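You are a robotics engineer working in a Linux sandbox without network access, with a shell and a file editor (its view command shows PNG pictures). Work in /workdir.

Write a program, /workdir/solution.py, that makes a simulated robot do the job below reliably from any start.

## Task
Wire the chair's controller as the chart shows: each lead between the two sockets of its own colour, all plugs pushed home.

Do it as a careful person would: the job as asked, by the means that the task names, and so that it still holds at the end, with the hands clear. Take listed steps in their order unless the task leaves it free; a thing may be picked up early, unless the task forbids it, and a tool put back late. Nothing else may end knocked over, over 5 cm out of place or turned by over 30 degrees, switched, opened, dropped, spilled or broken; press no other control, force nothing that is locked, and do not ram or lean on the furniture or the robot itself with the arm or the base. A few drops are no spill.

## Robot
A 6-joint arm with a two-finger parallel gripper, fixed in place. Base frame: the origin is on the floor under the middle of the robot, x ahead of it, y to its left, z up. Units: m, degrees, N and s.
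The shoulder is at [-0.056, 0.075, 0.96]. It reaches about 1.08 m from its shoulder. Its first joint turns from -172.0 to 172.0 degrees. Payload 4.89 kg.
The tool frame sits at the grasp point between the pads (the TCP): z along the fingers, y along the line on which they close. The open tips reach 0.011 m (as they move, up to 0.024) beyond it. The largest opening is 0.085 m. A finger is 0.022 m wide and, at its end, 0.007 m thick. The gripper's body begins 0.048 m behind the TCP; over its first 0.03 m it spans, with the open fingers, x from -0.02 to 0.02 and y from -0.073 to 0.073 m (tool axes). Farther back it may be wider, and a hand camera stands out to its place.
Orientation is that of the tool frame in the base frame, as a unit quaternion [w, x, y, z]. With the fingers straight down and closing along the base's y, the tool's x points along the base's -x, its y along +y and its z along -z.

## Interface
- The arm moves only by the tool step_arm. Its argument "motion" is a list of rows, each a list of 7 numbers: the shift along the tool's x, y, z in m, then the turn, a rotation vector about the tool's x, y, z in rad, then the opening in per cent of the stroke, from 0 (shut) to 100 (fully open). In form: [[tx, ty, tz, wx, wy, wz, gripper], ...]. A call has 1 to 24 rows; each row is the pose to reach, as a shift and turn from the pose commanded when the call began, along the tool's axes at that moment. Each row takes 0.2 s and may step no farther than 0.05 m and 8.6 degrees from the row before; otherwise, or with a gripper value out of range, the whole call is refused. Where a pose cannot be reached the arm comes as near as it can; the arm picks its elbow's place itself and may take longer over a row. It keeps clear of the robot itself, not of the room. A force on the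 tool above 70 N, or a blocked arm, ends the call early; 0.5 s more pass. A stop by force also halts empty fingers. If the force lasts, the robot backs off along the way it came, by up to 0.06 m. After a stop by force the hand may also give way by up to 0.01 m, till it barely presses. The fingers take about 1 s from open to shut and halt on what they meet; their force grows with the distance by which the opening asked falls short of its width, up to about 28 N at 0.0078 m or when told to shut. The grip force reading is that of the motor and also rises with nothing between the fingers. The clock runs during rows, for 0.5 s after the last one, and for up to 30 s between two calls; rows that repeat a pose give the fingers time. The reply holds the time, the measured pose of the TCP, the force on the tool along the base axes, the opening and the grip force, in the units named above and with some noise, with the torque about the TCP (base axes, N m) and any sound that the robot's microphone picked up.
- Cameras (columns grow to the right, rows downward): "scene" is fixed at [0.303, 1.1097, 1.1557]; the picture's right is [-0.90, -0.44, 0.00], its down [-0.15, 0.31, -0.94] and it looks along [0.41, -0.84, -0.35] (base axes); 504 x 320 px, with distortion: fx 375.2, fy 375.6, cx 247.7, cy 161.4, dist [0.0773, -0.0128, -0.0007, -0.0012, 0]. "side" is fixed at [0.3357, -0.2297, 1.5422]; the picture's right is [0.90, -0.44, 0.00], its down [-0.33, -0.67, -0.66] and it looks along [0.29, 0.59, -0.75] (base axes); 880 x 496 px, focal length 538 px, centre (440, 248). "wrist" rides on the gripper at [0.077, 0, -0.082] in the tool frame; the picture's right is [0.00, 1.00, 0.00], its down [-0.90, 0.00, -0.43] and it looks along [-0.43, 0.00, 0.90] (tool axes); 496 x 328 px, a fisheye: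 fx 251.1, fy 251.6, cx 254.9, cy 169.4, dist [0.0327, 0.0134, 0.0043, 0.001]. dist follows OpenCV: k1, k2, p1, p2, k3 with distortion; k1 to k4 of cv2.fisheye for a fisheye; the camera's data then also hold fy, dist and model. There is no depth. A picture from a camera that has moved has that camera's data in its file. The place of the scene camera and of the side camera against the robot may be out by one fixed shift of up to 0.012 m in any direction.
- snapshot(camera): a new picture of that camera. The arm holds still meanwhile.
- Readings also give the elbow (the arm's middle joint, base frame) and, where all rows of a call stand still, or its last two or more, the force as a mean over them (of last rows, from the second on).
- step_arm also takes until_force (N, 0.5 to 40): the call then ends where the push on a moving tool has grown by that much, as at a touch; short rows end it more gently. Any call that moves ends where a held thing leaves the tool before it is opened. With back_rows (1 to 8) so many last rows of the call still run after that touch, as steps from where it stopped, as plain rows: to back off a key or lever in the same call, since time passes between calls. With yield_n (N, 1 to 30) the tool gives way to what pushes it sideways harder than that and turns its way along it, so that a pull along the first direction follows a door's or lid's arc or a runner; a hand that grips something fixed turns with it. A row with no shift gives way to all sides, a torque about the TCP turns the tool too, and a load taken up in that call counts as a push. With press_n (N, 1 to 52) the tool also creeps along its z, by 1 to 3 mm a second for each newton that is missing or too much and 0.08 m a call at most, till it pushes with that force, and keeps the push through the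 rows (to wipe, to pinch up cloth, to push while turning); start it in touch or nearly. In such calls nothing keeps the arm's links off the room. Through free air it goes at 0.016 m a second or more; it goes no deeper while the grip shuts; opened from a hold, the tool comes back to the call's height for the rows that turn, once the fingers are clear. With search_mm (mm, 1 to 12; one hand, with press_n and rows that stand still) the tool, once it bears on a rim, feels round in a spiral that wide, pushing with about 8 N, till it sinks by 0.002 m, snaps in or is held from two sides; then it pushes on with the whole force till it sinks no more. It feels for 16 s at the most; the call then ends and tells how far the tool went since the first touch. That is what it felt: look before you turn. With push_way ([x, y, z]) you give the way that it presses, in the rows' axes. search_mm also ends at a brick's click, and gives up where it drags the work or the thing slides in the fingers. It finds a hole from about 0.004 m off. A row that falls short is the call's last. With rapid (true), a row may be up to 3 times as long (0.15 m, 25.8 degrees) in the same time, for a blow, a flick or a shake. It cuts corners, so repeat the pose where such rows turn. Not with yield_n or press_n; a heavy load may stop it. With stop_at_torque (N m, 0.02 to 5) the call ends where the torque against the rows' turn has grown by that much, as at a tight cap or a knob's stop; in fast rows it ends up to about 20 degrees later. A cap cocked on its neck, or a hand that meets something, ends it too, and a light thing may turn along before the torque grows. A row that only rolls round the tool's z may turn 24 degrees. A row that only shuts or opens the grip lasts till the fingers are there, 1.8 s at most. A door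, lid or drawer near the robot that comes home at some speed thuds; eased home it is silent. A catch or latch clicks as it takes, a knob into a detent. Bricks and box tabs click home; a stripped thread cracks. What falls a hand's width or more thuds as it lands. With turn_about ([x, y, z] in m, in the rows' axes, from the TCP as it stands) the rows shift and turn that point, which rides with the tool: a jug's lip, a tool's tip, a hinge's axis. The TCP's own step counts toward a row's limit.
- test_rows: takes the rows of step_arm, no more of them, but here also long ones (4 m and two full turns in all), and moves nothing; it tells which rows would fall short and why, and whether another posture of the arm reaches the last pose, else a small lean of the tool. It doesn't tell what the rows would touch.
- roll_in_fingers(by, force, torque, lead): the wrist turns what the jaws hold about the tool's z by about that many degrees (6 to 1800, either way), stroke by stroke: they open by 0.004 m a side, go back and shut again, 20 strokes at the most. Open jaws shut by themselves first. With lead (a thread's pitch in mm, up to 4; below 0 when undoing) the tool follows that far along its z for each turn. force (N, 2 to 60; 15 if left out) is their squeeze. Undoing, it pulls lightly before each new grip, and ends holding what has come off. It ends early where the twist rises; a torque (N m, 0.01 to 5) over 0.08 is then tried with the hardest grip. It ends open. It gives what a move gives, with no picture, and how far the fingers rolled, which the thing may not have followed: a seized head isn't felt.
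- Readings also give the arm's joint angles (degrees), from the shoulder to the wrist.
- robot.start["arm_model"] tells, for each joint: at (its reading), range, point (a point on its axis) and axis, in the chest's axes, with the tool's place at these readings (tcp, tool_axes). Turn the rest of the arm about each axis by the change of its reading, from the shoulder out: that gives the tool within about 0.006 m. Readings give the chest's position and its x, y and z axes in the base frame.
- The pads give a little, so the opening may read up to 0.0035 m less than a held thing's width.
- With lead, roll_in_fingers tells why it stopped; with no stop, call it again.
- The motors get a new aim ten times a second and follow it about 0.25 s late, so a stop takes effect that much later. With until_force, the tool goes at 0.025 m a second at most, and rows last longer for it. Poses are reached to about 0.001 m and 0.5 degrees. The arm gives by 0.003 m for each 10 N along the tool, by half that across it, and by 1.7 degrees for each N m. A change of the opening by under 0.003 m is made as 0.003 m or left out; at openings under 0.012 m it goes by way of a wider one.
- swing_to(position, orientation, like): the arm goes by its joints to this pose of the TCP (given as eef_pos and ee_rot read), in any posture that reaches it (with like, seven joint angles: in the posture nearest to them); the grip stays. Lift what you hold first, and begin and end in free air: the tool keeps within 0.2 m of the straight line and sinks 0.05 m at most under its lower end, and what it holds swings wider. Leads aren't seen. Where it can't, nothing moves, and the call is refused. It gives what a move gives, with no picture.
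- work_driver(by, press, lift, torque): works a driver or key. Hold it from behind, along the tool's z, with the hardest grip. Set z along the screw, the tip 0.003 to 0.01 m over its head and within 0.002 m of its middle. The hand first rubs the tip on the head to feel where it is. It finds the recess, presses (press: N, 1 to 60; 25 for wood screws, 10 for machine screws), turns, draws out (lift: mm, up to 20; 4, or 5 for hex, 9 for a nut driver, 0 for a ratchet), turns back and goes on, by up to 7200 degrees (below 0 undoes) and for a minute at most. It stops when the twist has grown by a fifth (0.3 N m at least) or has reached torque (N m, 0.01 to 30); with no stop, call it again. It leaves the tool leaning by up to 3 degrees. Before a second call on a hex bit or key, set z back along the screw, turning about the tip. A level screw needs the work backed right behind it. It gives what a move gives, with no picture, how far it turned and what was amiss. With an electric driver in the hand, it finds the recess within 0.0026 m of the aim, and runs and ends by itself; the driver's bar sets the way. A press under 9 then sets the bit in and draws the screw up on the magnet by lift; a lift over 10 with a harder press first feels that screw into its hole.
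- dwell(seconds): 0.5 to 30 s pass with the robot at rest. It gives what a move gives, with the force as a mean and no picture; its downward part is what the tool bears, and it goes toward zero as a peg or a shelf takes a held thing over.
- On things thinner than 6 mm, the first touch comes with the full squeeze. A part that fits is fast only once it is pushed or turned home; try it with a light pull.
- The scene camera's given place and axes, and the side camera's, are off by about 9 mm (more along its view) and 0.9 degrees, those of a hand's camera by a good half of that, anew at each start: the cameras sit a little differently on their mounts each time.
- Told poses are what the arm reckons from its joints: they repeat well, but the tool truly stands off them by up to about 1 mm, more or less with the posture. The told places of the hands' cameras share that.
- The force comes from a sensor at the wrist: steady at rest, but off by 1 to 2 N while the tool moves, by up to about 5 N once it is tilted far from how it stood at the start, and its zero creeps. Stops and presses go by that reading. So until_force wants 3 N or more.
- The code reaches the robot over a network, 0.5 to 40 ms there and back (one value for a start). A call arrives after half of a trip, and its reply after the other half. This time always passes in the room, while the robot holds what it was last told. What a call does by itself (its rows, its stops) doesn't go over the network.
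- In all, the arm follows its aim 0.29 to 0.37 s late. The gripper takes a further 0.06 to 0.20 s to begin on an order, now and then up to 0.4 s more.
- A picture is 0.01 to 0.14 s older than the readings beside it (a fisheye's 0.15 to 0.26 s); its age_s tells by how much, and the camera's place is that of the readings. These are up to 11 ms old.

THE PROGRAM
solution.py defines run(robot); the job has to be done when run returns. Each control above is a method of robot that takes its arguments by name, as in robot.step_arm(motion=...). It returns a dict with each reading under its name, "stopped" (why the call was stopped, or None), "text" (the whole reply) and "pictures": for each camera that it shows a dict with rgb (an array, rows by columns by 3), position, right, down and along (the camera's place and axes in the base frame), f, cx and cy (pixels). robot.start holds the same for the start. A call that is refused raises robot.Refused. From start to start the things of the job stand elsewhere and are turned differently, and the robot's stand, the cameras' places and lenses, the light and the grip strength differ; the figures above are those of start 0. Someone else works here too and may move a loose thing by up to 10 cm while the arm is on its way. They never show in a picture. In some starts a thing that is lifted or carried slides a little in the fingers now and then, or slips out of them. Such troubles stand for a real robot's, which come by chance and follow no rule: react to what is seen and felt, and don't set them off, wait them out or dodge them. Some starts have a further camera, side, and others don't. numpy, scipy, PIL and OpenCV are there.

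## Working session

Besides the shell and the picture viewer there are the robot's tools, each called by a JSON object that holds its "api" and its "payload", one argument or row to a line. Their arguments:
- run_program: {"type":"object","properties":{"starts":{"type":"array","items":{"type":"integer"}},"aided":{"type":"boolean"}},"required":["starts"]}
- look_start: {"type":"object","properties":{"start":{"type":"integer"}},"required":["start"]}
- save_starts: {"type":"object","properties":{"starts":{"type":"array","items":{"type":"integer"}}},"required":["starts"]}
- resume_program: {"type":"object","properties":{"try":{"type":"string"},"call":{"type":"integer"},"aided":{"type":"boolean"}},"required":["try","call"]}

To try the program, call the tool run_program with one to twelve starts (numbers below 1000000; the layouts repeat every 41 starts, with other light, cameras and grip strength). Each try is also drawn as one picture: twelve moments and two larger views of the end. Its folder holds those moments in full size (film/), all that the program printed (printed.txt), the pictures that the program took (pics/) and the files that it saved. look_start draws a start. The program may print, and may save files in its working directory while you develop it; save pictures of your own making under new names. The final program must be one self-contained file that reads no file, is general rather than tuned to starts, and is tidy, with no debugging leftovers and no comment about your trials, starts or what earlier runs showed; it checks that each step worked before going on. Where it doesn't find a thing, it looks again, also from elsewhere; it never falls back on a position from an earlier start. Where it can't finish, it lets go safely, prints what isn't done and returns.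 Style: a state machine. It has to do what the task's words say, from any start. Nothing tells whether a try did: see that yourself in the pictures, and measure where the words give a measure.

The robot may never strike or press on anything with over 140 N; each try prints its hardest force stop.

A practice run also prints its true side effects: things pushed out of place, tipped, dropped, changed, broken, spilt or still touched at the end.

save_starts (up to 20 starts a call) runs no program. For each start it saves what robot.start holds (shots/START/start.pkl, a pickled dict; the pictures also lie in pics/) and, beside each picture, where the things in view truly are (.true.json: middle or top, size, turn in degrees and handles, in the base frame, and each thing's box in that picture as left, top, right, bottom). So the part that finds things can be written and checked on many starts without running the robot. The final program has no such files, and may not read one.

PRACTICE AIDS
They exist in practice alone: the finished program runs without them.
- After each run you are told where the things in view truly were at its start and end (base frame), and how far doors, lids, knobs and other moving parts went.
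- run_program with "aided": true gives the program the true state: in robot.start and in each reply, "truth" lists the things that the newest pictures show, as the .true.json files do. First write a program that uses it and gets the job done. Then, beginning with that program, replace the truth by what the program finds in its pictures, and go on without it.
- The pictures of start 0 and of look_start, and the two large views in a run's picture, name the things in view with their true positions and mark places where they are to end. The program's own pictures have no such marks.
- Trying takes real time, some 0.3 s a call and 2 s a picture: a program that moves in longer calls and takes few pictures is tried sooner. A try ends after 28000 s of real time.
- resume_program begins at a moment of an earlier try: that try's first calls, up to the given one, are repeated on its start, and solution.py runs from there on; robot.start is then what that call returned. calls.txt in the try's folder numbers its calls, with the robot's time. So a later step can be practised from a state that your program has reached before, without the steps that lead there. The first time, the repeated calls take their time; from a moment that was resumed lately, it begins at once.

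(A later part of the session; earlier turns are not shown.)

```bash
cd /workdir; python3 - <<'E'
import pickle,cv2,numpy as np
from scipy.spatial.transform import Rotation as Rot
L=[]
for st in (0,41,82):
    S=pickle.load(open(f'runs/004_start{st}/explore2.pkl','rb'))
    for k in (0,3,10,22,23):
        L.append(S[k]['pictures']['wrist']['rgb'][::-1,::-1,::-1])
    for k in (0,3,10,15,22):
        s=S[k];p=s['pictures']['wrist'];q=s['last']['ee_rot'];R=Rot.from_quat([q[1],q[2],q[3],q[0]]).as_matrix()
        print(st,k,np.round(R.T@(p['position']-s['last']['eef_pos']),4),np.round(R.T@p['right'],4),np.round(R.T@p['along'],4),p['f'],p['fy'],p['cx'],p['cy'],p['dist'],p['age_s'],s['last']['gripper_width'])
cv2.imwrite('tmp/a.png',np.hstack([np.vstack(L[5*i:5*i+5]) for i in range(3)]))
import glob
for s in range(20):
    p=pickle.load(open(f'shots/{s}/start.pkl','rb'))['pictures']['wrist']; print(p['f'],p['cx'],p['cy'],p['dist'],end=' ; ')
E
```

```text
0 0 [ 0.0771  0.0002 -0.0814] [8.e-04 1.e+00 8.e-04] [-4.301e-01 -3.000e-04  9.028e-01] 251.1 251.6 254.9 169.4 [0.0327 0.0134 0.0043 0.001 ] 0.233 0.0852
0 3 [ 0.0771  0.0003 -0.082 ] [ 4.e-04  1.e+00 -4.e-04] [-4.308e-01  5.000e-04  9.025e-01] 251.1 251.6 254.9 169.4 [0.0327 0.0134 0.0043 0.001 ] 0.233 0.0852
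0 10 [ 0.0772  0.0002 -0.0816] [1.3e-03 1.0e+00 1.0e-04] [-4.313e-01  5.000e-04  9.023e-01] 251.1 251.6 254.9 169.4 [0.0327 0.0134 0.0043 0.001 ] 0.229 0.0852
0 15 [ 0.0772  0.0004 -0.0815] [1.4e-03 1.0e+00 5.0e-04] [-4.312e-01  2.000e-04  9.022e-01] 251.1 251.6 254.9 169.4 [0.0327 0.0134 0.0043 0.001 ] 0.213 0.0852
0 22 [ 0.0774  0.0006 -0.0812] [3.0e-04 1.0e+00 1.6e-03] [-0.4317 -0.0013  0.9021] 251.1 251.6 254.9 169.4 [0.0327 0.0134 0.0043 0.001 ] 0.224 0.0344
41 0 [ 0.0769 -0.0004 -0.0813] [ 0.0018  1.     -0.0011] [-0.4304  0.0018  0.9027] 251.1 251.6 254.9 169.4 [0.0327 0.0134 0.0043 0.001 ] 0.212 0.0851
41 3 [ 0.0771 -0.0003 -0.0815] [-4.0e-04  1.0e+00 -1.6e-03] [-0.4296  0.0012  0.9031] 251.1 251.6 254.9 169.4 [0.0327 0.0134 0.0043 0.001 ] 0.203 0.0851
41 10 [ 0.0769 -0.0006 -0.0812] [-0.0011  1.     -0.0012] [-4.310e-01  6.000e-04  9.024e-01] 251.1 251.6 254.9 169.4 [0.0327 0.0134 0.0043 0.001 ] 0.215 0.0851
41 15 [ 0.0769 -0.0003 -0.0813] [ 1.0e-04  1.0e+00 -1.2e-03] [-0.4305  0.0012  0.9025] 251.1 251.6 254.9 169.4 [0.0327 0.0134 0.0043 0.001 ] 0.229 0.0851
41 22 [ 0.0768 -0.0005 -0.0815] [-4.e-04  1.e+00 -9.e-04] [-4.290e-01  6.000e-04  9.034e-01] 251.1 251.6 254.9 169.4 [0.0327 0.0134 0.0043 0.001 ] 0.22 0.0344
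82 0 [ 0.0771  0.0003 -0.0813] [-7.e-04  1.e+00 -6.e-04] [-4.313e-01  3.000e-04  9.022e-01] 251.1 251.6 254.9 169.4 [0.0327 0.0134 0.0043 0.001 ] 0.184 0.0853
82 3 [ 0.0773  0.0002 -0.0818] [-1.8e-03  1.0e+00  3.0e-04] [-0.4307 -0.0011  0.9024] 251.1 251.6 254.9 169.4 [0.0327 0.0134 0.0043 0.001 ] 0.176 0.0853
82 10 [ 0.0776  0.0002 -0.0818] [-9.e-04  1.e+00 -3.e-04] [-4.308e-01 -2.000e-04  9.025e-01] 251.1 251.6 254.9 169.4 [0.0327 0.0134 0.0043 0.001 ] 0.188 0.0853
82 15 [ 0.0773  0.0003 -0.0816] [-6.e-04  1.e+00  0.e+00] [-4.302e-01 -3.000e-04  9.028e-01] 251.1 251.6 254.9 169.4 [0.0327 0.0134 0.0043 0.001 ] 0.174 0.0853
82 22 [ 0.0772  0.0003 -0.0814] [-5.e-04  1.e+00 -3.e-04] [-4.310e-01  1.000e-04  9.024e-01] 251.1 251.6 254.9 169.4 [0.0327 0.0134 0.0043 0.001 ] 0.187 0.0345
251.1 254.9 169.4 [0.0327 0.0134 0.0043 0.001 ] ; 251.1 254.9 169.4 [0.0327 0.0134 0.0043 0.001 ] ; 251.1 254.9 169.4 [0.0327 0.0134 0.0043 0.001 ] ; 251.1 254.9 169.4 [0.0327 0.0134 0.0043 0.001 ] ; 251.1 254.9 169.4 [0.0327 0.0134 0.0043 0.001 ] ; 251.1 254.9 169.4 [0.0327 0.0134 0.0043 0.001 ] ; 251.1 254.9 169.4 [0.0327 0.0134 0.0043 0.001 ] ; 251.1 254.9 169.4 [0.0327 0.0134 0.0043 0.001 ] ; 251.1 254.9 169.4 [0.0327 0.0134 0.0043 0.001 ] ; 251.1 254.9 169.4 [0.0327 0.0134 0.0043 0.001 ] ; 251.1 254.9 169.4 [0.0327 0.0134 0.0043 0.001 ] ; 251.1 254.9 169.4 [0.0327 0.0134 0.0043 0.001 ] ; 251.1 254.9 169.4 [0.0327 0.0134 0.0043 0.001 ] ; 251.1 254.9 169.4 [0.0327 0.0134 0.0043 0.001 ] ; 251.1 254.9 169.4 [0.0327 0.0134 0.0043 0.001 ] ; 251.1 254.9 169.4 [0.0327 0.0134 0.0043 0.001 ] ; 251.1 254.9 169.4 [0.0327 0.0134 0.0043 0.001 ] ; 251.1 254.9 169.4 [0.0327 0.0134 0.0043 0.001 ] ; 251.1 254.9 169.4 [0.0327 0.0134 0.0043 0.001 ] ; 251.1 254.9 169.4 [0.0327 0.0134 0.0043 0.001 ] ; 
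```

View /workdir/tmp/a.png

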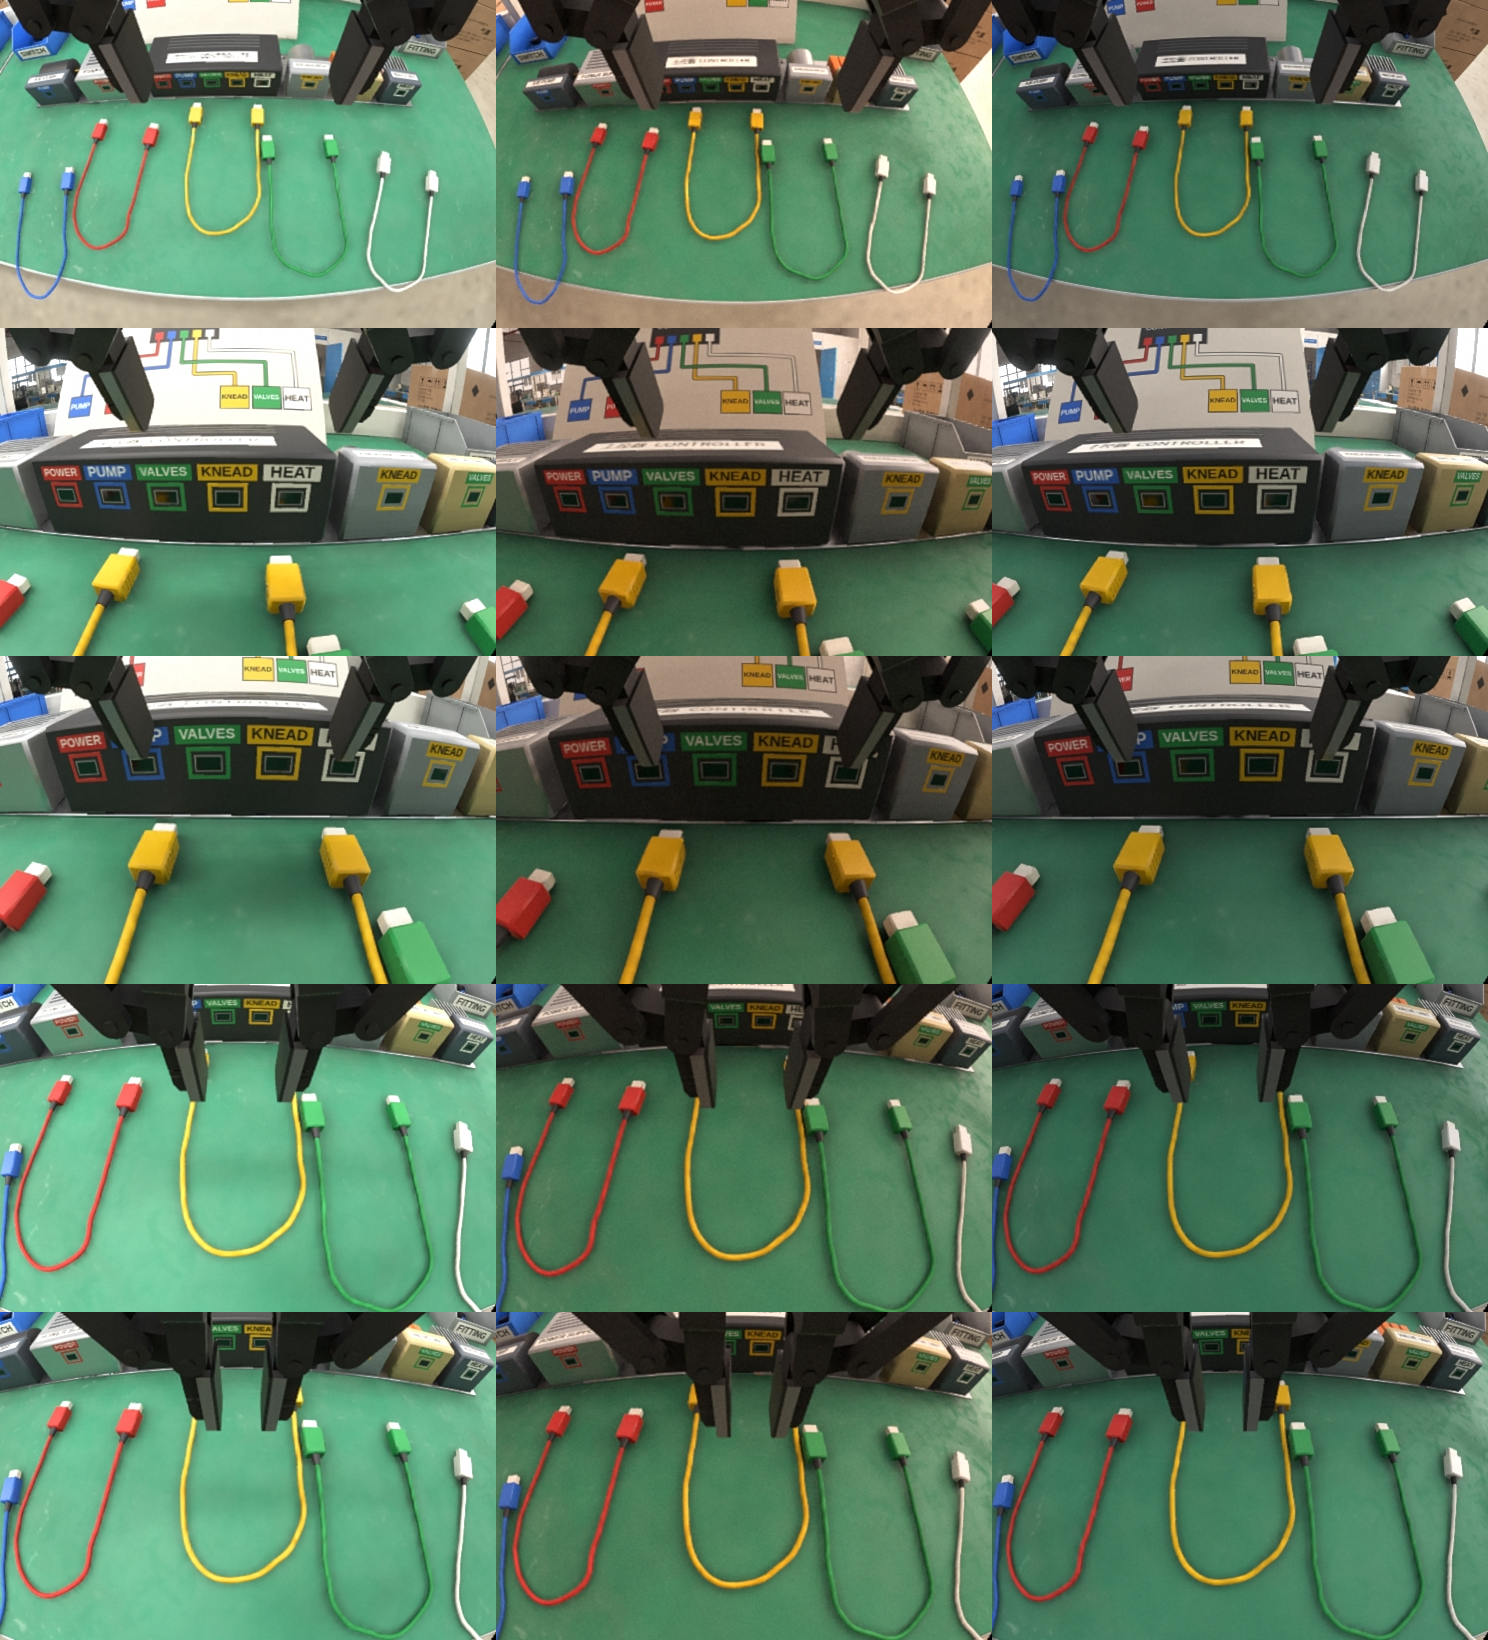

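```bash
cd /workdir; cat > devlib.py <<'E'
import numpy as np, cv2, pickle
from scipy.spatial.transform import Rotation as Rot
class Cam:
    def __init__(s,p,fix=np.zeros(6)):
        s.p=p; s.rgb=p['rgb']; s.k=np.array(p['dist'],float); s.f=np.array([p['f'],p['fy']]); s.c=np.array([p['cx'],p['cy']])
        R=np.array([p['right'],p['down'],p['along']],float).T
        u,_,vt=np.linalg.svd(R); s.R0=u@vt; s.t0=np.array(p['position'],float); s.set(fix)
    def set(s,fix):
        s.t=s.t0+s.R0@fix[:3]; s.R=s.R0@Rot.from_rotvec(fix[3:]).as_matrix(); return s
    def project(s,X):
        q=(np.asarray(X)-s.t)@s.R; r=np.hypot(q[...,0],q[...,1])+1e-12; th=np.arctan2(r,q[...,2]); t2=th*th
        d=th*(1+t2*(s.k[0]+t2*(s.k[1]+t2*(s.k[2]+t2*s.k[3]))))
        return q[...,:2]*(d/r)[...,None]*s.f+s.c
    def rays(s,uv):
        m=(np.asarray(uv,float)-s.c)/s.f; d=np.hypot(m[...,0],m[...,1])+1e-12; th=d.copy()
        for _ in range(8):
            t2=th*th; th=d/(1+t2*(s.k[0]+t2*(s.k[1]+t2*(s.k[2]+t2*s.k[3]))))
        q=np.concatenate([m*(np.sin(th)/d)[...,None],np.cos(th)[...,None]],-1)
        return q@s.R.T
    def warp(s,X,img=None):
        uv=s.project(X).astype(np.float32)
        return cv2.remap(s.rgb if img is None else img,uv[...,0],uv[...,1],cv2.INTER_CUBIC)
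E
python3 - <<'E'
from devlib import *
S=pickle.load(open('runs/004_start0/explore2.pkl','rb'))
rows=[]
for k in (1,2,3,4,5,10,16,17,18,19):
    c=Cam(S[k]['pictures']['wrist'])
    y,z=np.meshgrid(np.arange(0.72,-0.08,-0.0005),np.arange(0.82,0.74,-0.0005))
    x=0.812+0*y
    rows.append(c.warp(np.stack([x,y,z],-1))[...,::-1])
cv2.imwrite('tmp/a.png',np.vstack(rows))
E
```

```text
(no output)
```

View /workdir/tmp/a.png

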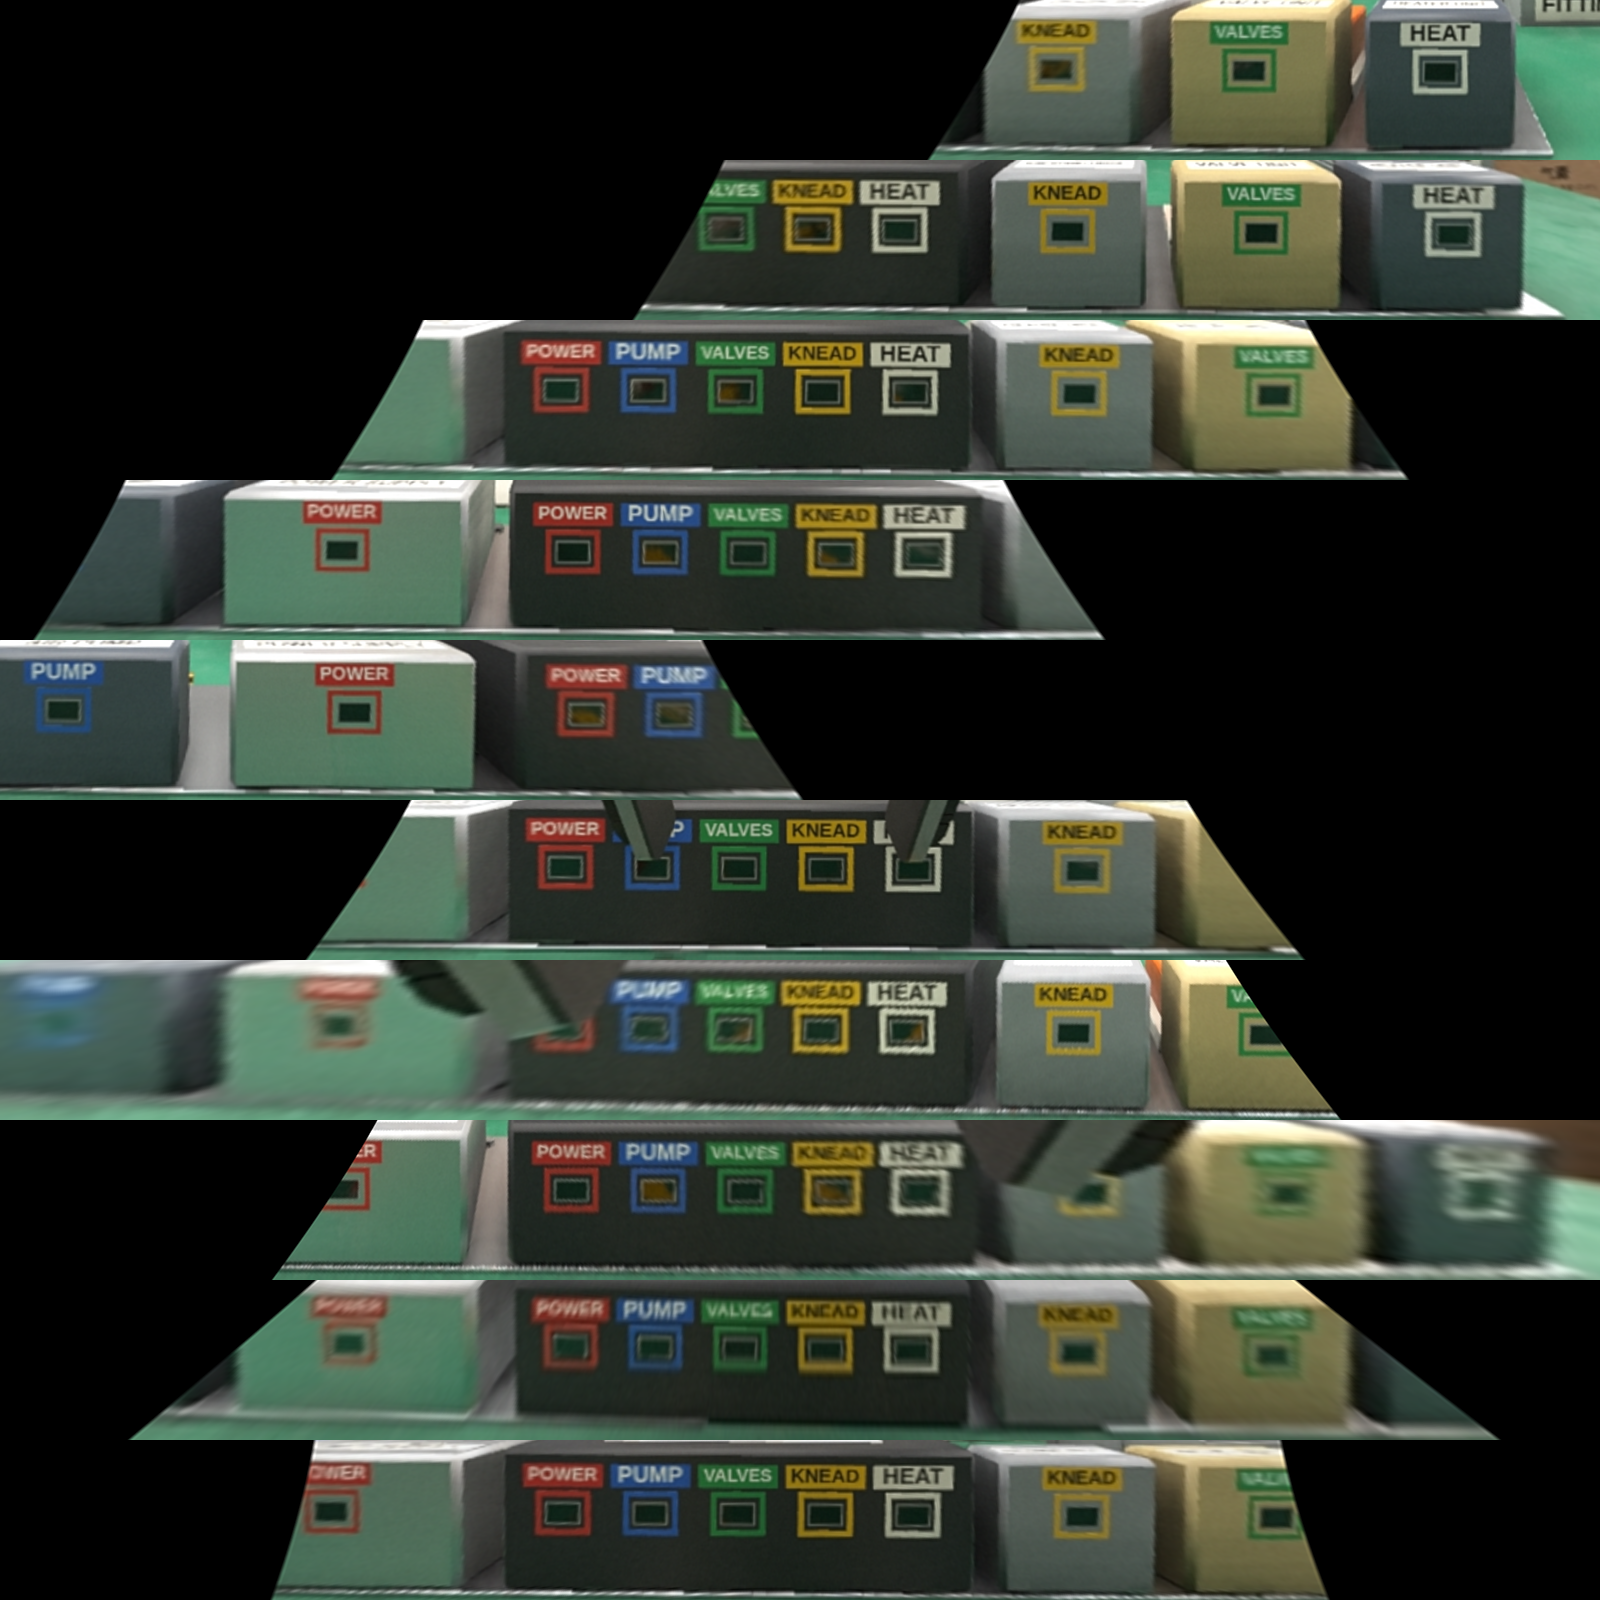

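```bash
cd /workdir; cat > ba1.py <<'E'
from devlib import *
from scipy.optimize import least_squares
import sys
RES=0.00025
def ring_template(res,W=0.026,H=0.022,T=0.003,m=0.0014):
    nx=int((W/2+m)/res)+1; nz=int((H/2+m)/res)+1
    u,v=np.meshgrid(np.arange(-nx,nx+1)*res,np.arange(-nz,nz+1)*res)
    d=np.maximum(abs(u)-W/2,abs(v)-H/2)
    ring=np.clip((T/2-abs(d+T/2))/res+0.5,0,1)
    band=np.clip((T/2+m-abs(d+T/2))/res+0.5,0,1)
    t=(ring-(ring*band).sum()/band.sum())*band
    return (t/np.linalg.norm(t)).astype(np.float32),band.astype(np.float32)
TP,BAND=ring_template(RES)
def match(c,P,side,rng):
    n=int(rng/RES); h,w=TP.shape
    u,v=np.meshgrid(np.arange(-w//2+1-n,w//2+n+1)*RES,np.arange(-h//2+1-n,h//2+n+1)*RES)
    X=P+u[...,None]*side+v[...,None]*np.array([0,0,1.])
    uv=c.project(X)
    if uv.min()<1 or uv[...,0].max()>494 or uv[...,1].max()>326: return None
    im=c.warp(X).astype(np.float32)
    num=sum(cv2.matchTemplate(im[...,k],TP,cv2.TM_CCORR)**2 for k in range(3))
    den=sum(cv2.matchTemplate(im[...,k]**2,BAND,cv2.TM_CCORR)-cv2.matchTemplate(im[...,k],BAND,cv2.TM_CCORR)**2/BAND.sum() for k in range(3))
    sc=np.sqrt(num/np.maximum(den,1)); 
    j,i=np.unravel_index(sc.argmax(),sc.shape)
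    if not(0<i<2*n and 0<j<2*n): return None
    s=np.sqrt(num) if rng<0.003 else sc
    j,i=np.unravel_index(s.argmax(),sc.shape)
    if not(0<i<2*n and 0<j<2*n): return None
    di=0.5*(s[j,i-1]-s[j,i+1])/(s[j,i-1]+s[j,i+1]-2*s[j,i]); dj=0.5*(s[j-1,i]-s[j+1,i])/(s[j-1,i]+s[j+1,i]-2*s[j,i])
    return c.project(P+(i+di-n)*RES*side+np.array([0,0,(j+dj-n)*RES])),sc[j,i]
def solve(st,views=None):
    S=pickle.load(open(f'runs/004_start{st}/explore2.pkl','rb'))
    C=[Cam(s['pictures']['wrist']) for s in S]
    ys=0.72-0.0005*np.array([66,345,568,652,736,820,904,1068,1252,1436])
    x=np.r_[np.zeros(6),0.808,0,0.786,ys]
    def pts(x):
        y=x[9:]; return np.stack([x[6]+x[7]*(y-0.3),y,x[8]+0*y],-1)
    for rng in (0.01,0.006,0.002,0.002):
        obs=[]
        side=np.array([x[7],1,0]); side/=np.linalg.norm(side)
        for k,c in enumerate(C):
            if views is not None and k not in views: continue
            c.set(x[:6])
            for j,P in enumerate(pts(x)):
                d=P-c.t
                if np.linalg.norm(d)>0.27 or d[0]/np.linalg.norm(d)<0.55: continue
                m=match(c,P,side,rng)
                if m and m[1]>0.6: obs.append((k,j,m[0],m[1]))
        def res(x):
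            P=pts(x); 
            for c in C: c.set(x[:6])
            return np.r_[np.concatenate([C[k].project(P[j])-uv for k,j,uv,_ in obs]),x[:3]/0.02,x[3:6]/0.03]
        r=least_squares(res,x,loss='soft_l1',f_scale=0.5,x_scale=0.001); x=r.x
    e=r.fun[:-6].reshape(-1,2)
    print(st,len(obs),'rms',np.sqrt((e**2).mean()),'fix mm',np.round(x[:3]*1e3,2),'deg',np.round(np.degrees(x[3:6]),2),'x',round(x[6],4),'yaw',round(np.degrees(x[7]),2),'z',round(x[8],4),np.round(x[9:],4))
    if views is None:
        for k in range(len(C)):
            m=[i for i,o in enumerate(obs) if o[0]==k]
            if m: print('  ',k,len(m),np.round(e[m].mean(0),2),np.round(e[m].std(0),2),np.round(np.mean([obs[i][3] for i in m]),2),end=';')
        print()
    return x,C,pts(x),S
if __name__=='__main__':
    out={}
    for st in (0,41,82):
        x,C,P,S=solve(st); out[st]=(x,P)
        solve(st,[1,2,3,4,5,16,17,18,19])
    pickle.dump(out,open('tmp/ba1.pkl','wb'))
E
python3 ba1.py
```

```text
0 90 rms 0.20412109202635034 fix mm [-0.1  -2.12  5.08] deg [ 0.22  0.01 -0.37] x 0.8097 yaw 0.01 z 0.7827 [6.853e-01 5.452e-01 4.342e-01 3.922e-01 3.502e-01 3.082e-01 2.662e-01
 1.852e-01 9.210e-02 1.000e-04]
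   1 3 [0.06 0.18] [0.02 0.02] 0.84;   2 5 [0.28 0.1 ] [0.15 0.08] 0.87;   3 7 [-0.31  0.1 ] [0.07 0.09] 0.86;   4 6 [-0.18 -0.02] [0.05 0.09] 0.87;   5 4 [0.05 0.  ] [0.05 0.03] 0.83;   6 2 [-0.07 -0.  ] [0.02 0.15] 0.83;   7 5 [ 0.26 -0.19] [0.17 0.03] 0.84;   8 6 [-0.1  0.1] [0.06 0.09] 0.84;   9 6 [-0.15  0.05] [0.04 0.16] 0.81;   10 6 [ 0.09 -0.33] [0.05 0.13] 0.82;   11 7 [-0.11 -0.12] [0.07 0.09] 0.83;   12 5 [-0.32 -0.05] [0.1  0.14] 0.84;   13 5 [-0.02  0.06] [0.1  0.05] 0.85;   14 3 [-0.24  0.32] [0.09 0.09] 0.88;   15 2 [0.29 0.12] [0.09 0.09] 0.86;   16 4 [0.34 0.15] [0.15 0.03] 0.84;   17 4 [ 0.47 -0.04] [0.06 0.04] 0.84;   19 6 [ 0.17 -0.05] [0.08 0.02] 0.86;   25 2 [0.11 0.  ] [0.07 0.  ] 0.88;   26 2 [ 0.1  -0.16] [0.   0.02] 0.85;
0 39 rms 0.19316548618440232 fix mm [ 0.13 -2.03  4.83] deg [ 0.23 -0.01 -0.37] x 0.8096 yaw 0.02 z 0.7828 [6.854e-01 5.454e-01 4.344e-01 3.923e-01 3.503e-01 3.082e-01 2.662e-01
 1.852e-01 9.220e-02 2.000e-04]
41 89 rms 0.17122345227231853 fix mm [ 7.59 -0.88  4.08] deg [-0.67 -0.16 -0.32] x 0.81 yaw 0.01 z 0.7827 [ 6.847e-01  5.448e-01  4.338e-01  3.918e-01  3.498e-01  3.078e-01
  2.658e-01  1.848e-01  9.180e-02 -1.000e-04]
   1 3 [ 0.29 -0.03] [0.09 0.01] 0.82;   2 6 [ 0.12 -0.15] [0.06 0.15] 0.84;   3 6 [-0.05  0.09] [0.06 0.1 ] 0.85;   4 6 [-0.12  0.09] [0.03 0.1 ] 0.83;   5 3 [ 0.14 -0.02] [0.03 0.1 ] 0.79;   6 2 [-0.02 -0.21] [0.04 0.11] 0.71;   7 5 [-0.05 -0.02] [0.06 0.08] 0.77;   8 5 [-0.17 -0.36] [0.12 0.06] 0.85;   9 7 [-0.04  0.07] [0.07 0.13] 0.78;   10 6 [ 0.21 -0.02] [0.08 0.18] 0.79;   11 5 [-0.17  0.1 ] [0.1  0.06] 0.86;   12 5 [-0.3   0.13] [0.05 0.12] 0.83;   13 5 [-0.07 -0.17] [0.04 0.06] 0.82;   14 4 [ 0.01 -0.02] [0.03 0.05] 0.87;   15 3 [-0.18  0.14] [0.01 0.02] 0.83;   16 4 [ 0.04 -0.11] [0.05 0.04] 0.84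;   17 4 [ 0.21 -0.08] [0.01 0.05] 0.82;   19 6 [0.23 0.17] [0.06 0.05] 0.85;   25 2 [-0.03  0.32] [0.07 0.06] 0.87;   26 2 [0.04 0.13] [0.09 0.02] 0.83;
41 38 rms 0.12025379006892609 fix mm [ 7.68 -1.29  4.28] deg [-0.57 -0.14 -0.35] x 0.81 yaw -0.01 z 0.782 [ 6.847e-01  5.449e-01  4.339e-01  3.919e-01  3.499e-01  3.079e-01
  2.659e-01  1.848e-01  9.180e-02 -1.000e-04]
82 90 rms 0.19519643309941584 fix mm [-4.37 -3.24  3.35] deg [-0.44  0.07  0.02] x 0.8093 yaw -0.02 z 0.7825 [0.6857 0.5457 0.4347 0.3927 0.3507 0.3087 0.2667 0.1857 0.0927 0.0007]
   1 3 [0.09 0.23] [0.09 0.06] 0.86;   2 5 [-0.11 -0.05] [0.06 0.05] 0.87;   3 7 [0.29 0.05] [0.11 0.12] 0.86;   4 6 [0.3  0.01] [0.11 0.07] 0.86;   5 4 [-0.19  0.27] [0.16 0.01] 0.83;   6 2 [-0.  -0.1] [0.09 0.01] 0.83;   7 5 [ 0.11 -0.11] [0.06 0.1 ] 0.82;   8 6 [-0.19  0.21] [0.09 0.1 ] 0.83;   9 6 [ 0.08 -0.22] [0.12 0.16] 0.8;   10 6 [-0.31  0.05] [0.13 0.18] 0.82;   11 6 [ 0.03 -0.2 ] [0.06 0.07] 0.86;   12 5 [-0.29  0.1 ] [0.05 0.08] 0.84;   13 5 [-0.08  0.  ] [0.04 0.05] 0.87;   14 3 [ 0.23 -0.05] [0.09 0.03] 0.87;   15 2 [ 0.   -0.01] [0.04 0.03] 0.85;   16 4 [ 0.02 -0.19] [0.15 0.01] 0.84;   17 5 [-0.07  0.25] [0.04 0.05] 0.84;   19 6 [ 0.17 -0.1 ] [0.06 0.07] 0.86;   25 2 [-0.17  0.18] [0.08 0.  ] 0.89;   26 2 [-0.03 -0.35] [0.02 0.03] 0.86;
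82 40 rms 0.15628595570379095 fix mm [-3.85 -2.86  3.21] deg [-0.44  0.06  0.02] x 0.8093 yaw -0.0 z 0.7828 [0.6865 0.5462 0.435  0.393  0.3511 0.3091 0.2671 0.1861 0.0932 0.0012]
```

```bash
cd /workdir; python3 - <<'E'
from devlib import *
B=pickle.load(open('tmp/ba1.pkl','rb'))
S=pickle.load(open('runs/003_start0/explore1.pkl','rb'))
fix=B[0][0][:6]
out=[]
def box(x0,x1,w,h):
    c=np.array([[x,y,z] for x in (x0,x1) for y in (-w/2,w/2) for z in (-h/2,h/2)])
    return [(c[i],c[j]) for i in range(8) for j in range(i) if (abs(c[i]-c[j])>1e-9).sum()==1]
for k,P,yaw in ((9,[0.730,0.450,0.747],-7),(10,[0.730,0.450,0.747],-7),(3,[0.771,0.377,0.747],-2),(15,[0.730,0.450,0.747],-7),(15,[0.771,0.377,0.747],-2),(13,[0.646,0.595,0.747],7)):
    c=Cam(S[k]['pictures']['wrist'],fix)
    R=Rot.from_euler('z',yaw,degrees=True).as_matrix()
    uv=c.project(np.array(P)); Z=6
    M=np.array([[Z,0,300-Z*uv[0]],[0,Z,350-Z*uv[1]]])
    im=cv2.warpAffine(c.rgb[...,::-1].copy(),M,(600,700),flags=cv2.INTER_CUBIC)
    for a,b in box(-0.02,0.01,0.02,0.014)+box(0.01,0.02,0.013,0.009):
        q=c.project(np.array([a,b])@R.T+P)@M[:,:2].T+M[:,2]
        cv2.line(im,tuple((q[0]*16).astype(int)),tuple((q[1]*16).astype(int)),(255,0,255),1,cv2.LINE_AA,4)
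    out.append(im)
cv2.imwrite('tmp/a.png',np.vstack([np.hstack(out[:3]),np.hstack(out[3:])]))
E
```

```text
(no output)
```

View /workdir/tmp/a.png

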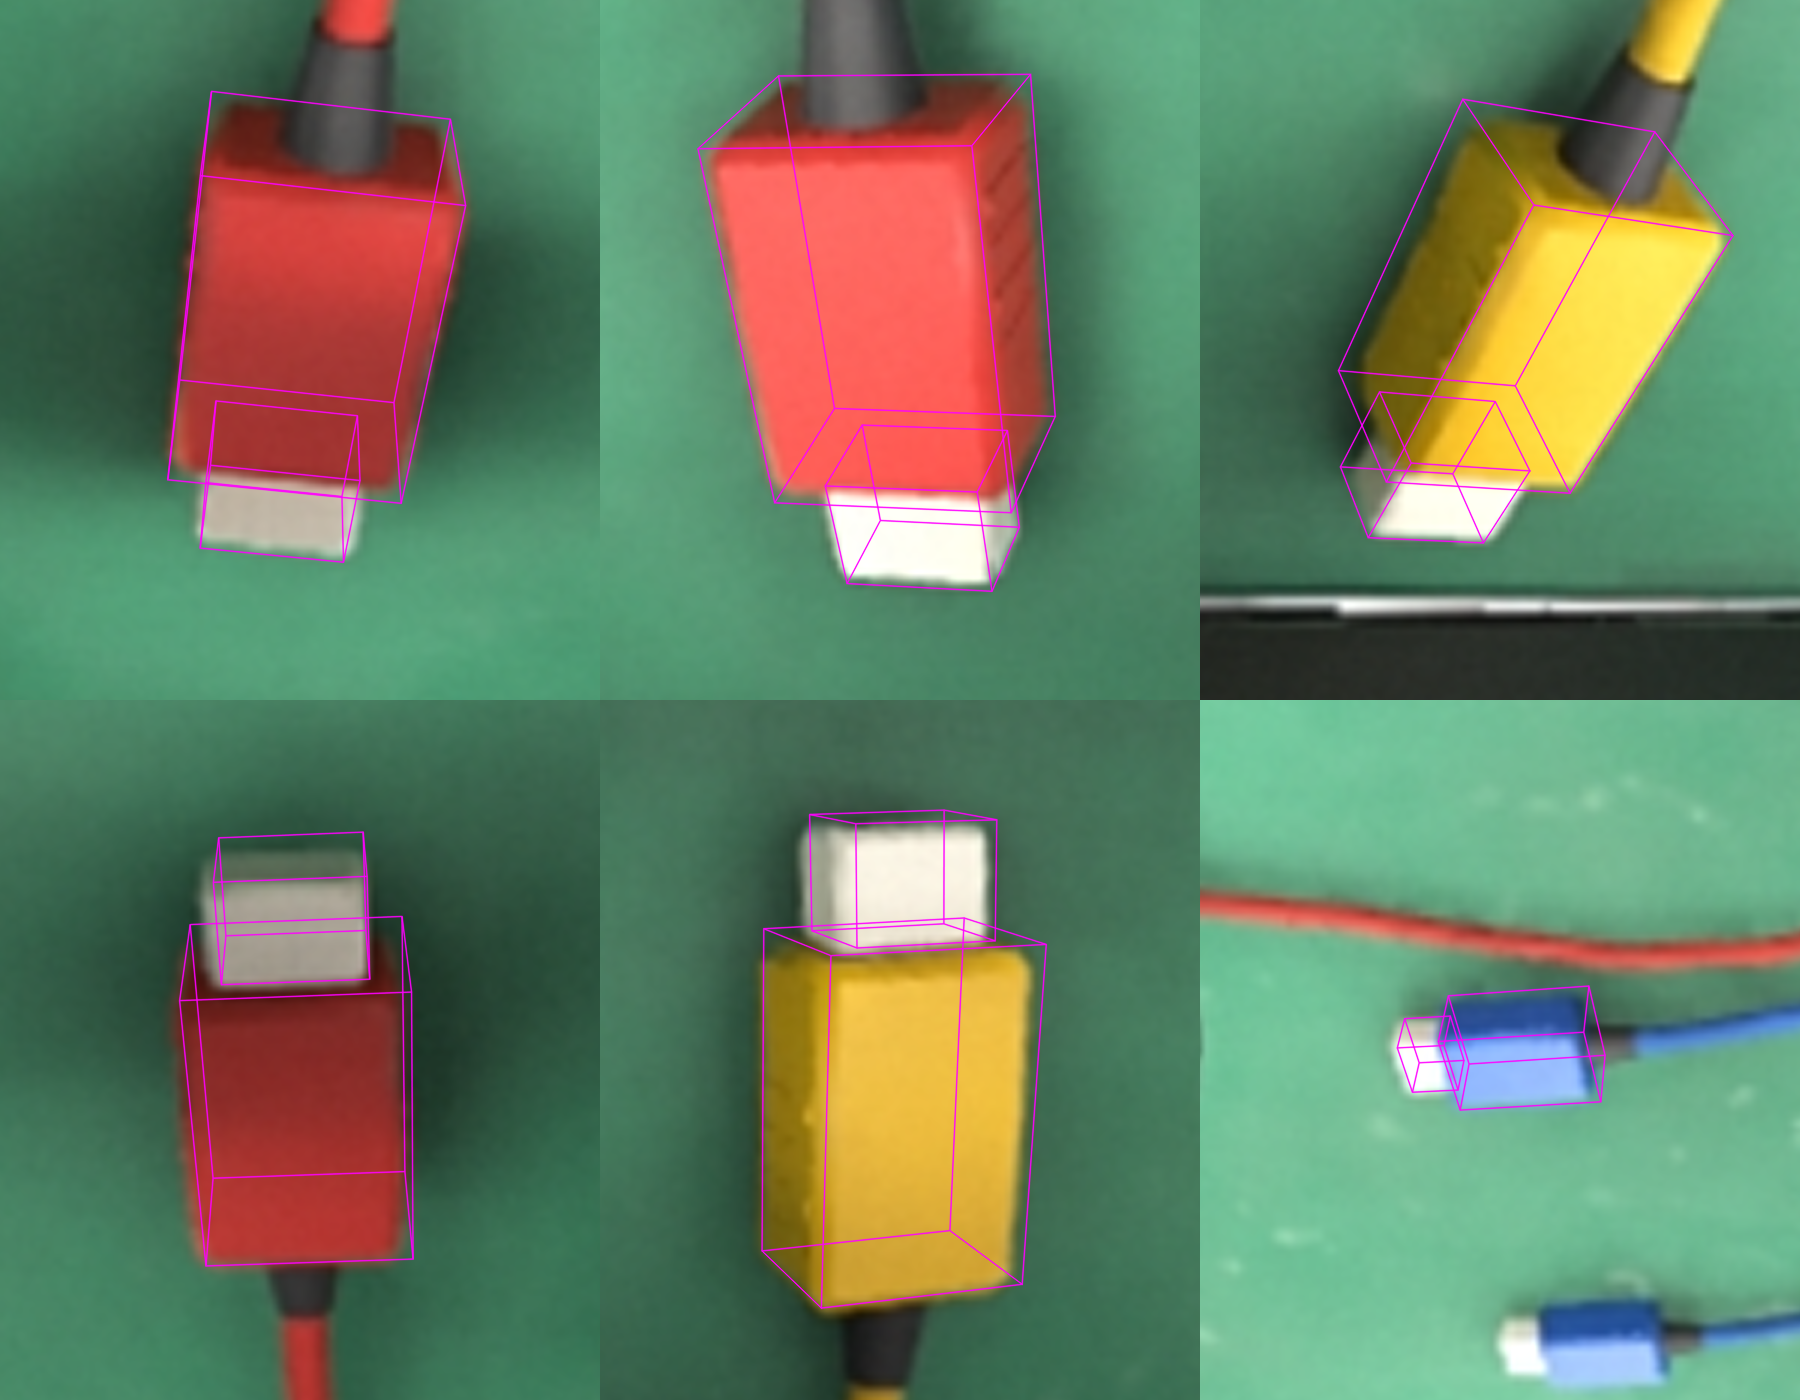

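```bash
cd /workdir; cat > solution.py <<'E'
import numpy as np, pickle, time
from scipy.spatial.transform import Rotation as Rot

def quat_R(q):
    return Rot.from_quat([q[1], q[2], q[3], q[0]]).as_matrix()
def Rz(a): return Rot.from_euler('z', a, degrees=True).as_matrix()
def tool_R(yaw, tilt):
    return Rz(yaw) @ Rot.from_euler('y', -tilt, degrees=True).as_matrix() @ np.diag([-1., 1., -1.])

class Arm:
    def __init__(s, robot):
        s.r = robot; s.last = robot.start; s.g = 100
        s.p, s.R = s.pose()
    def pose(s):
        return np.array(s.last['eef_pos']), quat_R(s.last['ee_rot'])
    def go(s, p, R, g=None, step=0.04, hold=1, tag='', **kw):
        if g is not None: s.g = g
        p0, R0 = s.p, s.R
        d = R0.T @ (np.array(p) - p0); w = Rot.from_matrix(R0.T @ R).as_rotvec()
        n = min(int(max(np.linalg.norm(d) / step, np.linalg.norm(w) / 0.13)) + 1, 24 - hold)
        rows = [list(d * k / n) + list(w * k / n) + [s.g] for k in range(1, n + 1)]
        rows += [rows[-1]] * hold
        s.last = s.r.step_arm(motion=[[float(v) for v in r] for r in rows], **kw)
        L = s.last
        if L['stopped'] or 'press_n' in kw: s.p, s.R = s.pose()
        else: s.p, s.R = np.array(p), R
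        print(tag, 't', L['time_s'], 'err', np.round((np.array(L['eef_pos']) - p) * 1e3, 1), np.round(np.degrees(Rot.from_matrix(quat_R(L['ee_rot']) @ R.T).as_rotvec()), 1), 'F', L['contact_force'], 'M', L['moment'], 'w', L['gripper_width'], L['finger_force'],
              [l for l in L['text'].split('\n') if l.split(':')[0] not in ('time_s', 'eef_pos', 'ee_rot', 'contact_force', 'moment', 'gripper_width', 'finger_force', 'joint angles', 'elbow', 'chest position', 'chest axes') and not l.startswith('joints allow')])

SOCK = {'blue': (0.392, 0.685), 'red': (0.434, 0.545), 'green': (0.092, 0.350), 'yellow': (0.185, 0.308), 'white': (0.0, 0.266)}
def run(robot):
    a = Arm(robot); shots = []
    def snap(tag, cam='wrist'):
        r = dict(robot.snapshot(camera=cam)); r['last'] = dict(a.last); r['tag'] = tag; shots.append(r); return r
    def plugs(col):
        T = snap('side', 'side')['truth']
        T = T['things'] if isinstance(T, dict) else T
        P = sorted([t for t in T if t['name'] == col + ' plug'], key=lambda t: t['centre'][1])
        print('   TRUE', [(t['centre'], t['yaw'], t['tilt']) for t in P]); return P
    TILT = 20
    a.go([0.65, 0.42, 0.9], tool_R(0, TILT), 23)
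    a.go([0.65, 0.42, 0.78], tool_R(0, TILT), 23)
    a.go([0.65, 0.42, 0.755], tool_R(0, TILT), 23, until_force=4, step=0.002, tag='touch')
    print(a.last['eef_pos'])
    a.go([0.65, 0.42, 0.85], tool_R(0, TILT), 45)
    for col, offs in (('red', [(0, 0), (0.001, 0)]), ('yellow', [(0, 0.001), (0.002, 0)]), ('blue', [(0, -0.002), (0, 0)]), ('white', [(0.003, 0), (0, 0.003)]), ('green', [(0, 0), (0, 0)])):
        for k in (0, 1):
            P = plugs(col)
            P = [t for t in P if t['centre'][2] < 0.77]
            if not P: continue
            t = P[0] if k == 0 else P[-1]
            h = t['yaw'] + 90; c = np.array(t['centre'])
            th = np.radians(TILT)
            tip = np.array([-0.005, 0, -0.007 + 0.0012 + 0.011 * np.sin(th)])
            g = tip - 0.0232 * np.array([np.sin(th), 0, -np.cos(th)])
            R = tool_R(h, TILT); p = c + Rz(h) @ g
            a.go(p + [-0.01, 0, 0.08], R, 40, tag=col)
            a.go(p + [0, 0, 0.03], R); snap('pre')
            a.go(p, R, step=0.01, tag='down')
            a.go(p, R, 0, hold=3, tag='shut'); snap('grip')
            a.go(p + [0, 0, 0.045], R, step=0.015, tag='lift')
            s = np.array([0.8097, SOCK[col][k] + offs[k][0], 0.7827 + offs[k][1]])
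            R = tool_R(0, TILT); home = s + [-0.010, 0, 0] + g
            a.go(home + [-0.04, 0, 0.02], R, step=0.02, tag='carry')
            a.go(home + [-0.016, 0, 0], R, step=0.01, tag='front'); snap('front'); plugs(col)
            a.go(home + [0.001, 0, 0], R, step=0.001, until_force=5, hold=0, tag='touch'); snap('touch')
            way = R.T @ [1, 0, 0]
            a.go(a.p, a.R, hold=6, press_n=25, push_way=[float(v) for v in way], search_mm=4, tag='press')
            print('   depth', np.round((a.p - home) * 1e3, 1)); snap('in'); plugs(col)
            a.go(a.p - [0.002, 0, 0], a.R, tag='relax')
            a.go(a.p, a.R, 36, hold=2, tag='open')
            a.go(a.p + [-0.01, 0, 0.05], R, step=0.02, tag='up'); snap('after')
    a.go([0.6, 0.3, 1.0], tool_R(0, 0), 100); snap('end'); snap('end', 'side')
    pickle.dump(shots, open('shots.pkl', 'wb'))
E
```

```text
(no output)
```

{"api": "run_program", "payload": {
  "starts": [0],
  "aided": true
}}

```text
start 0: the program ran to its end; ended at 319 s after 217 calls; force stops 0; side effects: none; picture: runs/005_start0/film.png
truly, at the start (base frame, m): red lead middle [0.615, 0.517, 0.743]; red plug middle [0.73, 0.45, 0.747], turned -97.0 degrees; red plug middle [0.743, 0.553, 0.747], turned -97.0 degrees; blue lead middle [0.519, 0.631, 0.743]; blue plug middle [0.646, 0.595, 0.747], turned -83.0 degrees; blue plug middle [0.633, 0.698, 0.747], turned -83.0 degrees; yellow lead middle [0.648, 0.329, 0.743]; yellow plug middle [0.771, 0.377, 0.747], turned -92.0 degrees; yellow plug middle [0.768, 0.273, 0.747], turned -92.0 degrees; green lead middle [0.587, 0.201, 0.743]; green plug middle [0.706, 0.258, 0.747], turned -88.0 degrees; green plug middle [0.711, 0.154, 0.747], turned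 -88.0 degrees; white lead middle [0.548, 0.052, 0.743]; white plug middle [0.681, 0.059, 0.747], turned -110.0 degrees; white plug middle [0.645, -0.039, 0.747], turned -110.0 degrees
truly, at the end (base frame, m): red lead middle [0.676, 0.49, 0.759]; red plug middle [0.796, 0.434, 0.782], turned -90.0 degrees; red plug middle [0.795, 0.545, 0.781], turned -90.0 degrees; blue lead middle [0.685, 0.504, 0.758]; blue plug middle [0.8, 0.392, 0.782], turned -90.0 degrees; blue plug middle [0.764, 0.675, 0.747], turned -38.0 degrees; yellow lead middle [0.679, 0.249, 0.76]; yellow plug middle [0.8, 0.308, 0.783], turned -90.0 degrees; yellow plug middle [0.796, 0.185, 0.781], turned -91.0 degrees; green lead middle [0.693, 0.221, 0.764]; green plug middle [0.796, 0.349, 0.782], turned -88.0 degrees; green plug middle [0.8, 0.092, 0.782], turned -91.0 degrees; white lead middle [0.695, 0.133, 0.766]; white plug middle [0.799, 0.265, 0.781], turned -87.0 degrees; white plug middle [0.8, 0.0, 0.782], turned -91.0 degrees
es; the commanded pose is now the measured one']
   depth [2.5 0.2 0.7]
   TRUE [([0.8, 0.092, 0.783], -90.0, 88), ([0.707, 0.259, 0.747], -83.0, 90)]
relax t 276.3 err [ 1.9  0.  -0.1] [ 0.  -0.1 -0. ] F [2.7, -0.6, -3.1] M [0.02, -0.27, -0.01] w 0.02 28.2 []
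open t 277.9 err [ 0.7  0.5 -0.2] [-0.2  0.3 -0. ] F [-0.9, -0.4, -1.5] M [0.04, -0.2, 0.01] w 0.0308 0.0 ['mean force: [-0.07, -0.44, -1.85]']
up t 279.4 err [ 0.6  0.  -0.3] [0.  0.1 0. ] F [0.1, 0.4, -1.5] M [-0.07, -0.09, -0.04] w 0.0308 0.1 []
   TRUE [([0.8, 0.092, 0.783], -90.0, 88), ([0.707, 0.259, 0.747], -83.0, 90)]
green t 281.3 err [0.3 0.4 0.2] [-0.   0.  -0.1] F [-0.8, -0.4, -1.7] M [0.06, -0.23, 0.02] w 0.034 0.1 []
 t 282.6 err [0.4 0.4 0. ] [-0.1  0.1 -0.1] F [-0.5, -0.1, -1.1] M [0.02, -0.18, 0.01] w 0.034 0.0 []
down t 284.3 err [ 0.  -0.2  0.1] [-0.   0.  -0.1] F [0.1, 0.8, 0.2] M [-0.06, -0.28, 0.01] w 0.034 0.1 []
shut t 286.3 err [-0.1 -0.2  0.3] [-0.   0.  -0.1] F [-1.4, 0.1, -0.7] M [-0.04, -0.24, -0.02] w 0.02 28.2 ['mean force: [-0.95, 0.27, -0.41]']
lift t 288.0 err [0.9 0.2 0.4] [-0.2  0.4 -0. ] F [-0.6, -0.2, -1.9] M [0.02, -0.21, -0.01] w 0.02 28.1 []
carry t 290.1 err [ 0.  -0.3 -0.8] [-0.   0.1  0.1] F [-1.3, -0.5, -1.5] M [0.04, -0.29, 0.02] w 0.02 27.4 []
front t 291.8 err [ 0.   0.3 -0.7] [-0.   0.1  0.1] F [-0.5, -0.3, -1.6] M [-0.02, -0.16, 0.03] w 0.02 27.8 []
   TRUE [([0.8, 0.092, 0.783], -90.0, 88), ([0.784, 0.35, 0.782], -90.0, 90)]
touch t 294.7 err [-8.9  0.3 -0.2] [-0.   0.2  0.1] F [-1.8, -0.3, -1.3] M [0.0, -0.22, 0.01] w 0.02 28.3 ["stopped in row 12: the force on the tool changed by as much as was asked; the commanded pose now lies on the row's line, as far along as the tool got"]
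press t 312.0 err [ 4.2 -0.3 -1. ] [ 1.4  0.4 -0.7] F [-6.8, -6.6, -1.2] M [-0.22, 0.02, -0.23] w 0.02 27.7 ['mean force: [-8.4, -0.41, -0.22]', 'the tool went since the first touch: [0.0031, -0.0002, -0.0008]']
   depth [-3.7  0.  -1.2]
   TRUE [([0.8, 0.092, 0.782], -91.0, 89), ([0.796, 0.35, 0.782], -91.0, 91)]
relax t 313.2 err [ 1.9  0.1 -0.1] [-0.  -0.2 -0. ] F [-0.9, -6.6, -2.6] M [-0.18, -0.1, -0.21] w 0.02 27.5 []
open t 315.2 err [ 1.9  0.  -0.1] [ 0.  -0.1 -0. ] F [-0.3, 0.2, -0.9] M [-0.03, -0.11, -0.03] w 0.0308 0.1 ['mean force: [-0.36, 0.33, -0.99]']
up t 316.7 err [1.6 2.2 1.3] [ 0.5 -0.3  0.6] F [-0.3, 1.2, -1.5] M [-0.17, -0.16, -0.06] w 0.0308 0.1 []
 t 318.8 err [ 1.8 -1.   0.2] [ 0.6 -0.3  0.3] F [-0.3, 0.5, -0.5] M [-0.06, -0.04, -0.02] w 0.0848 0.0 []
```

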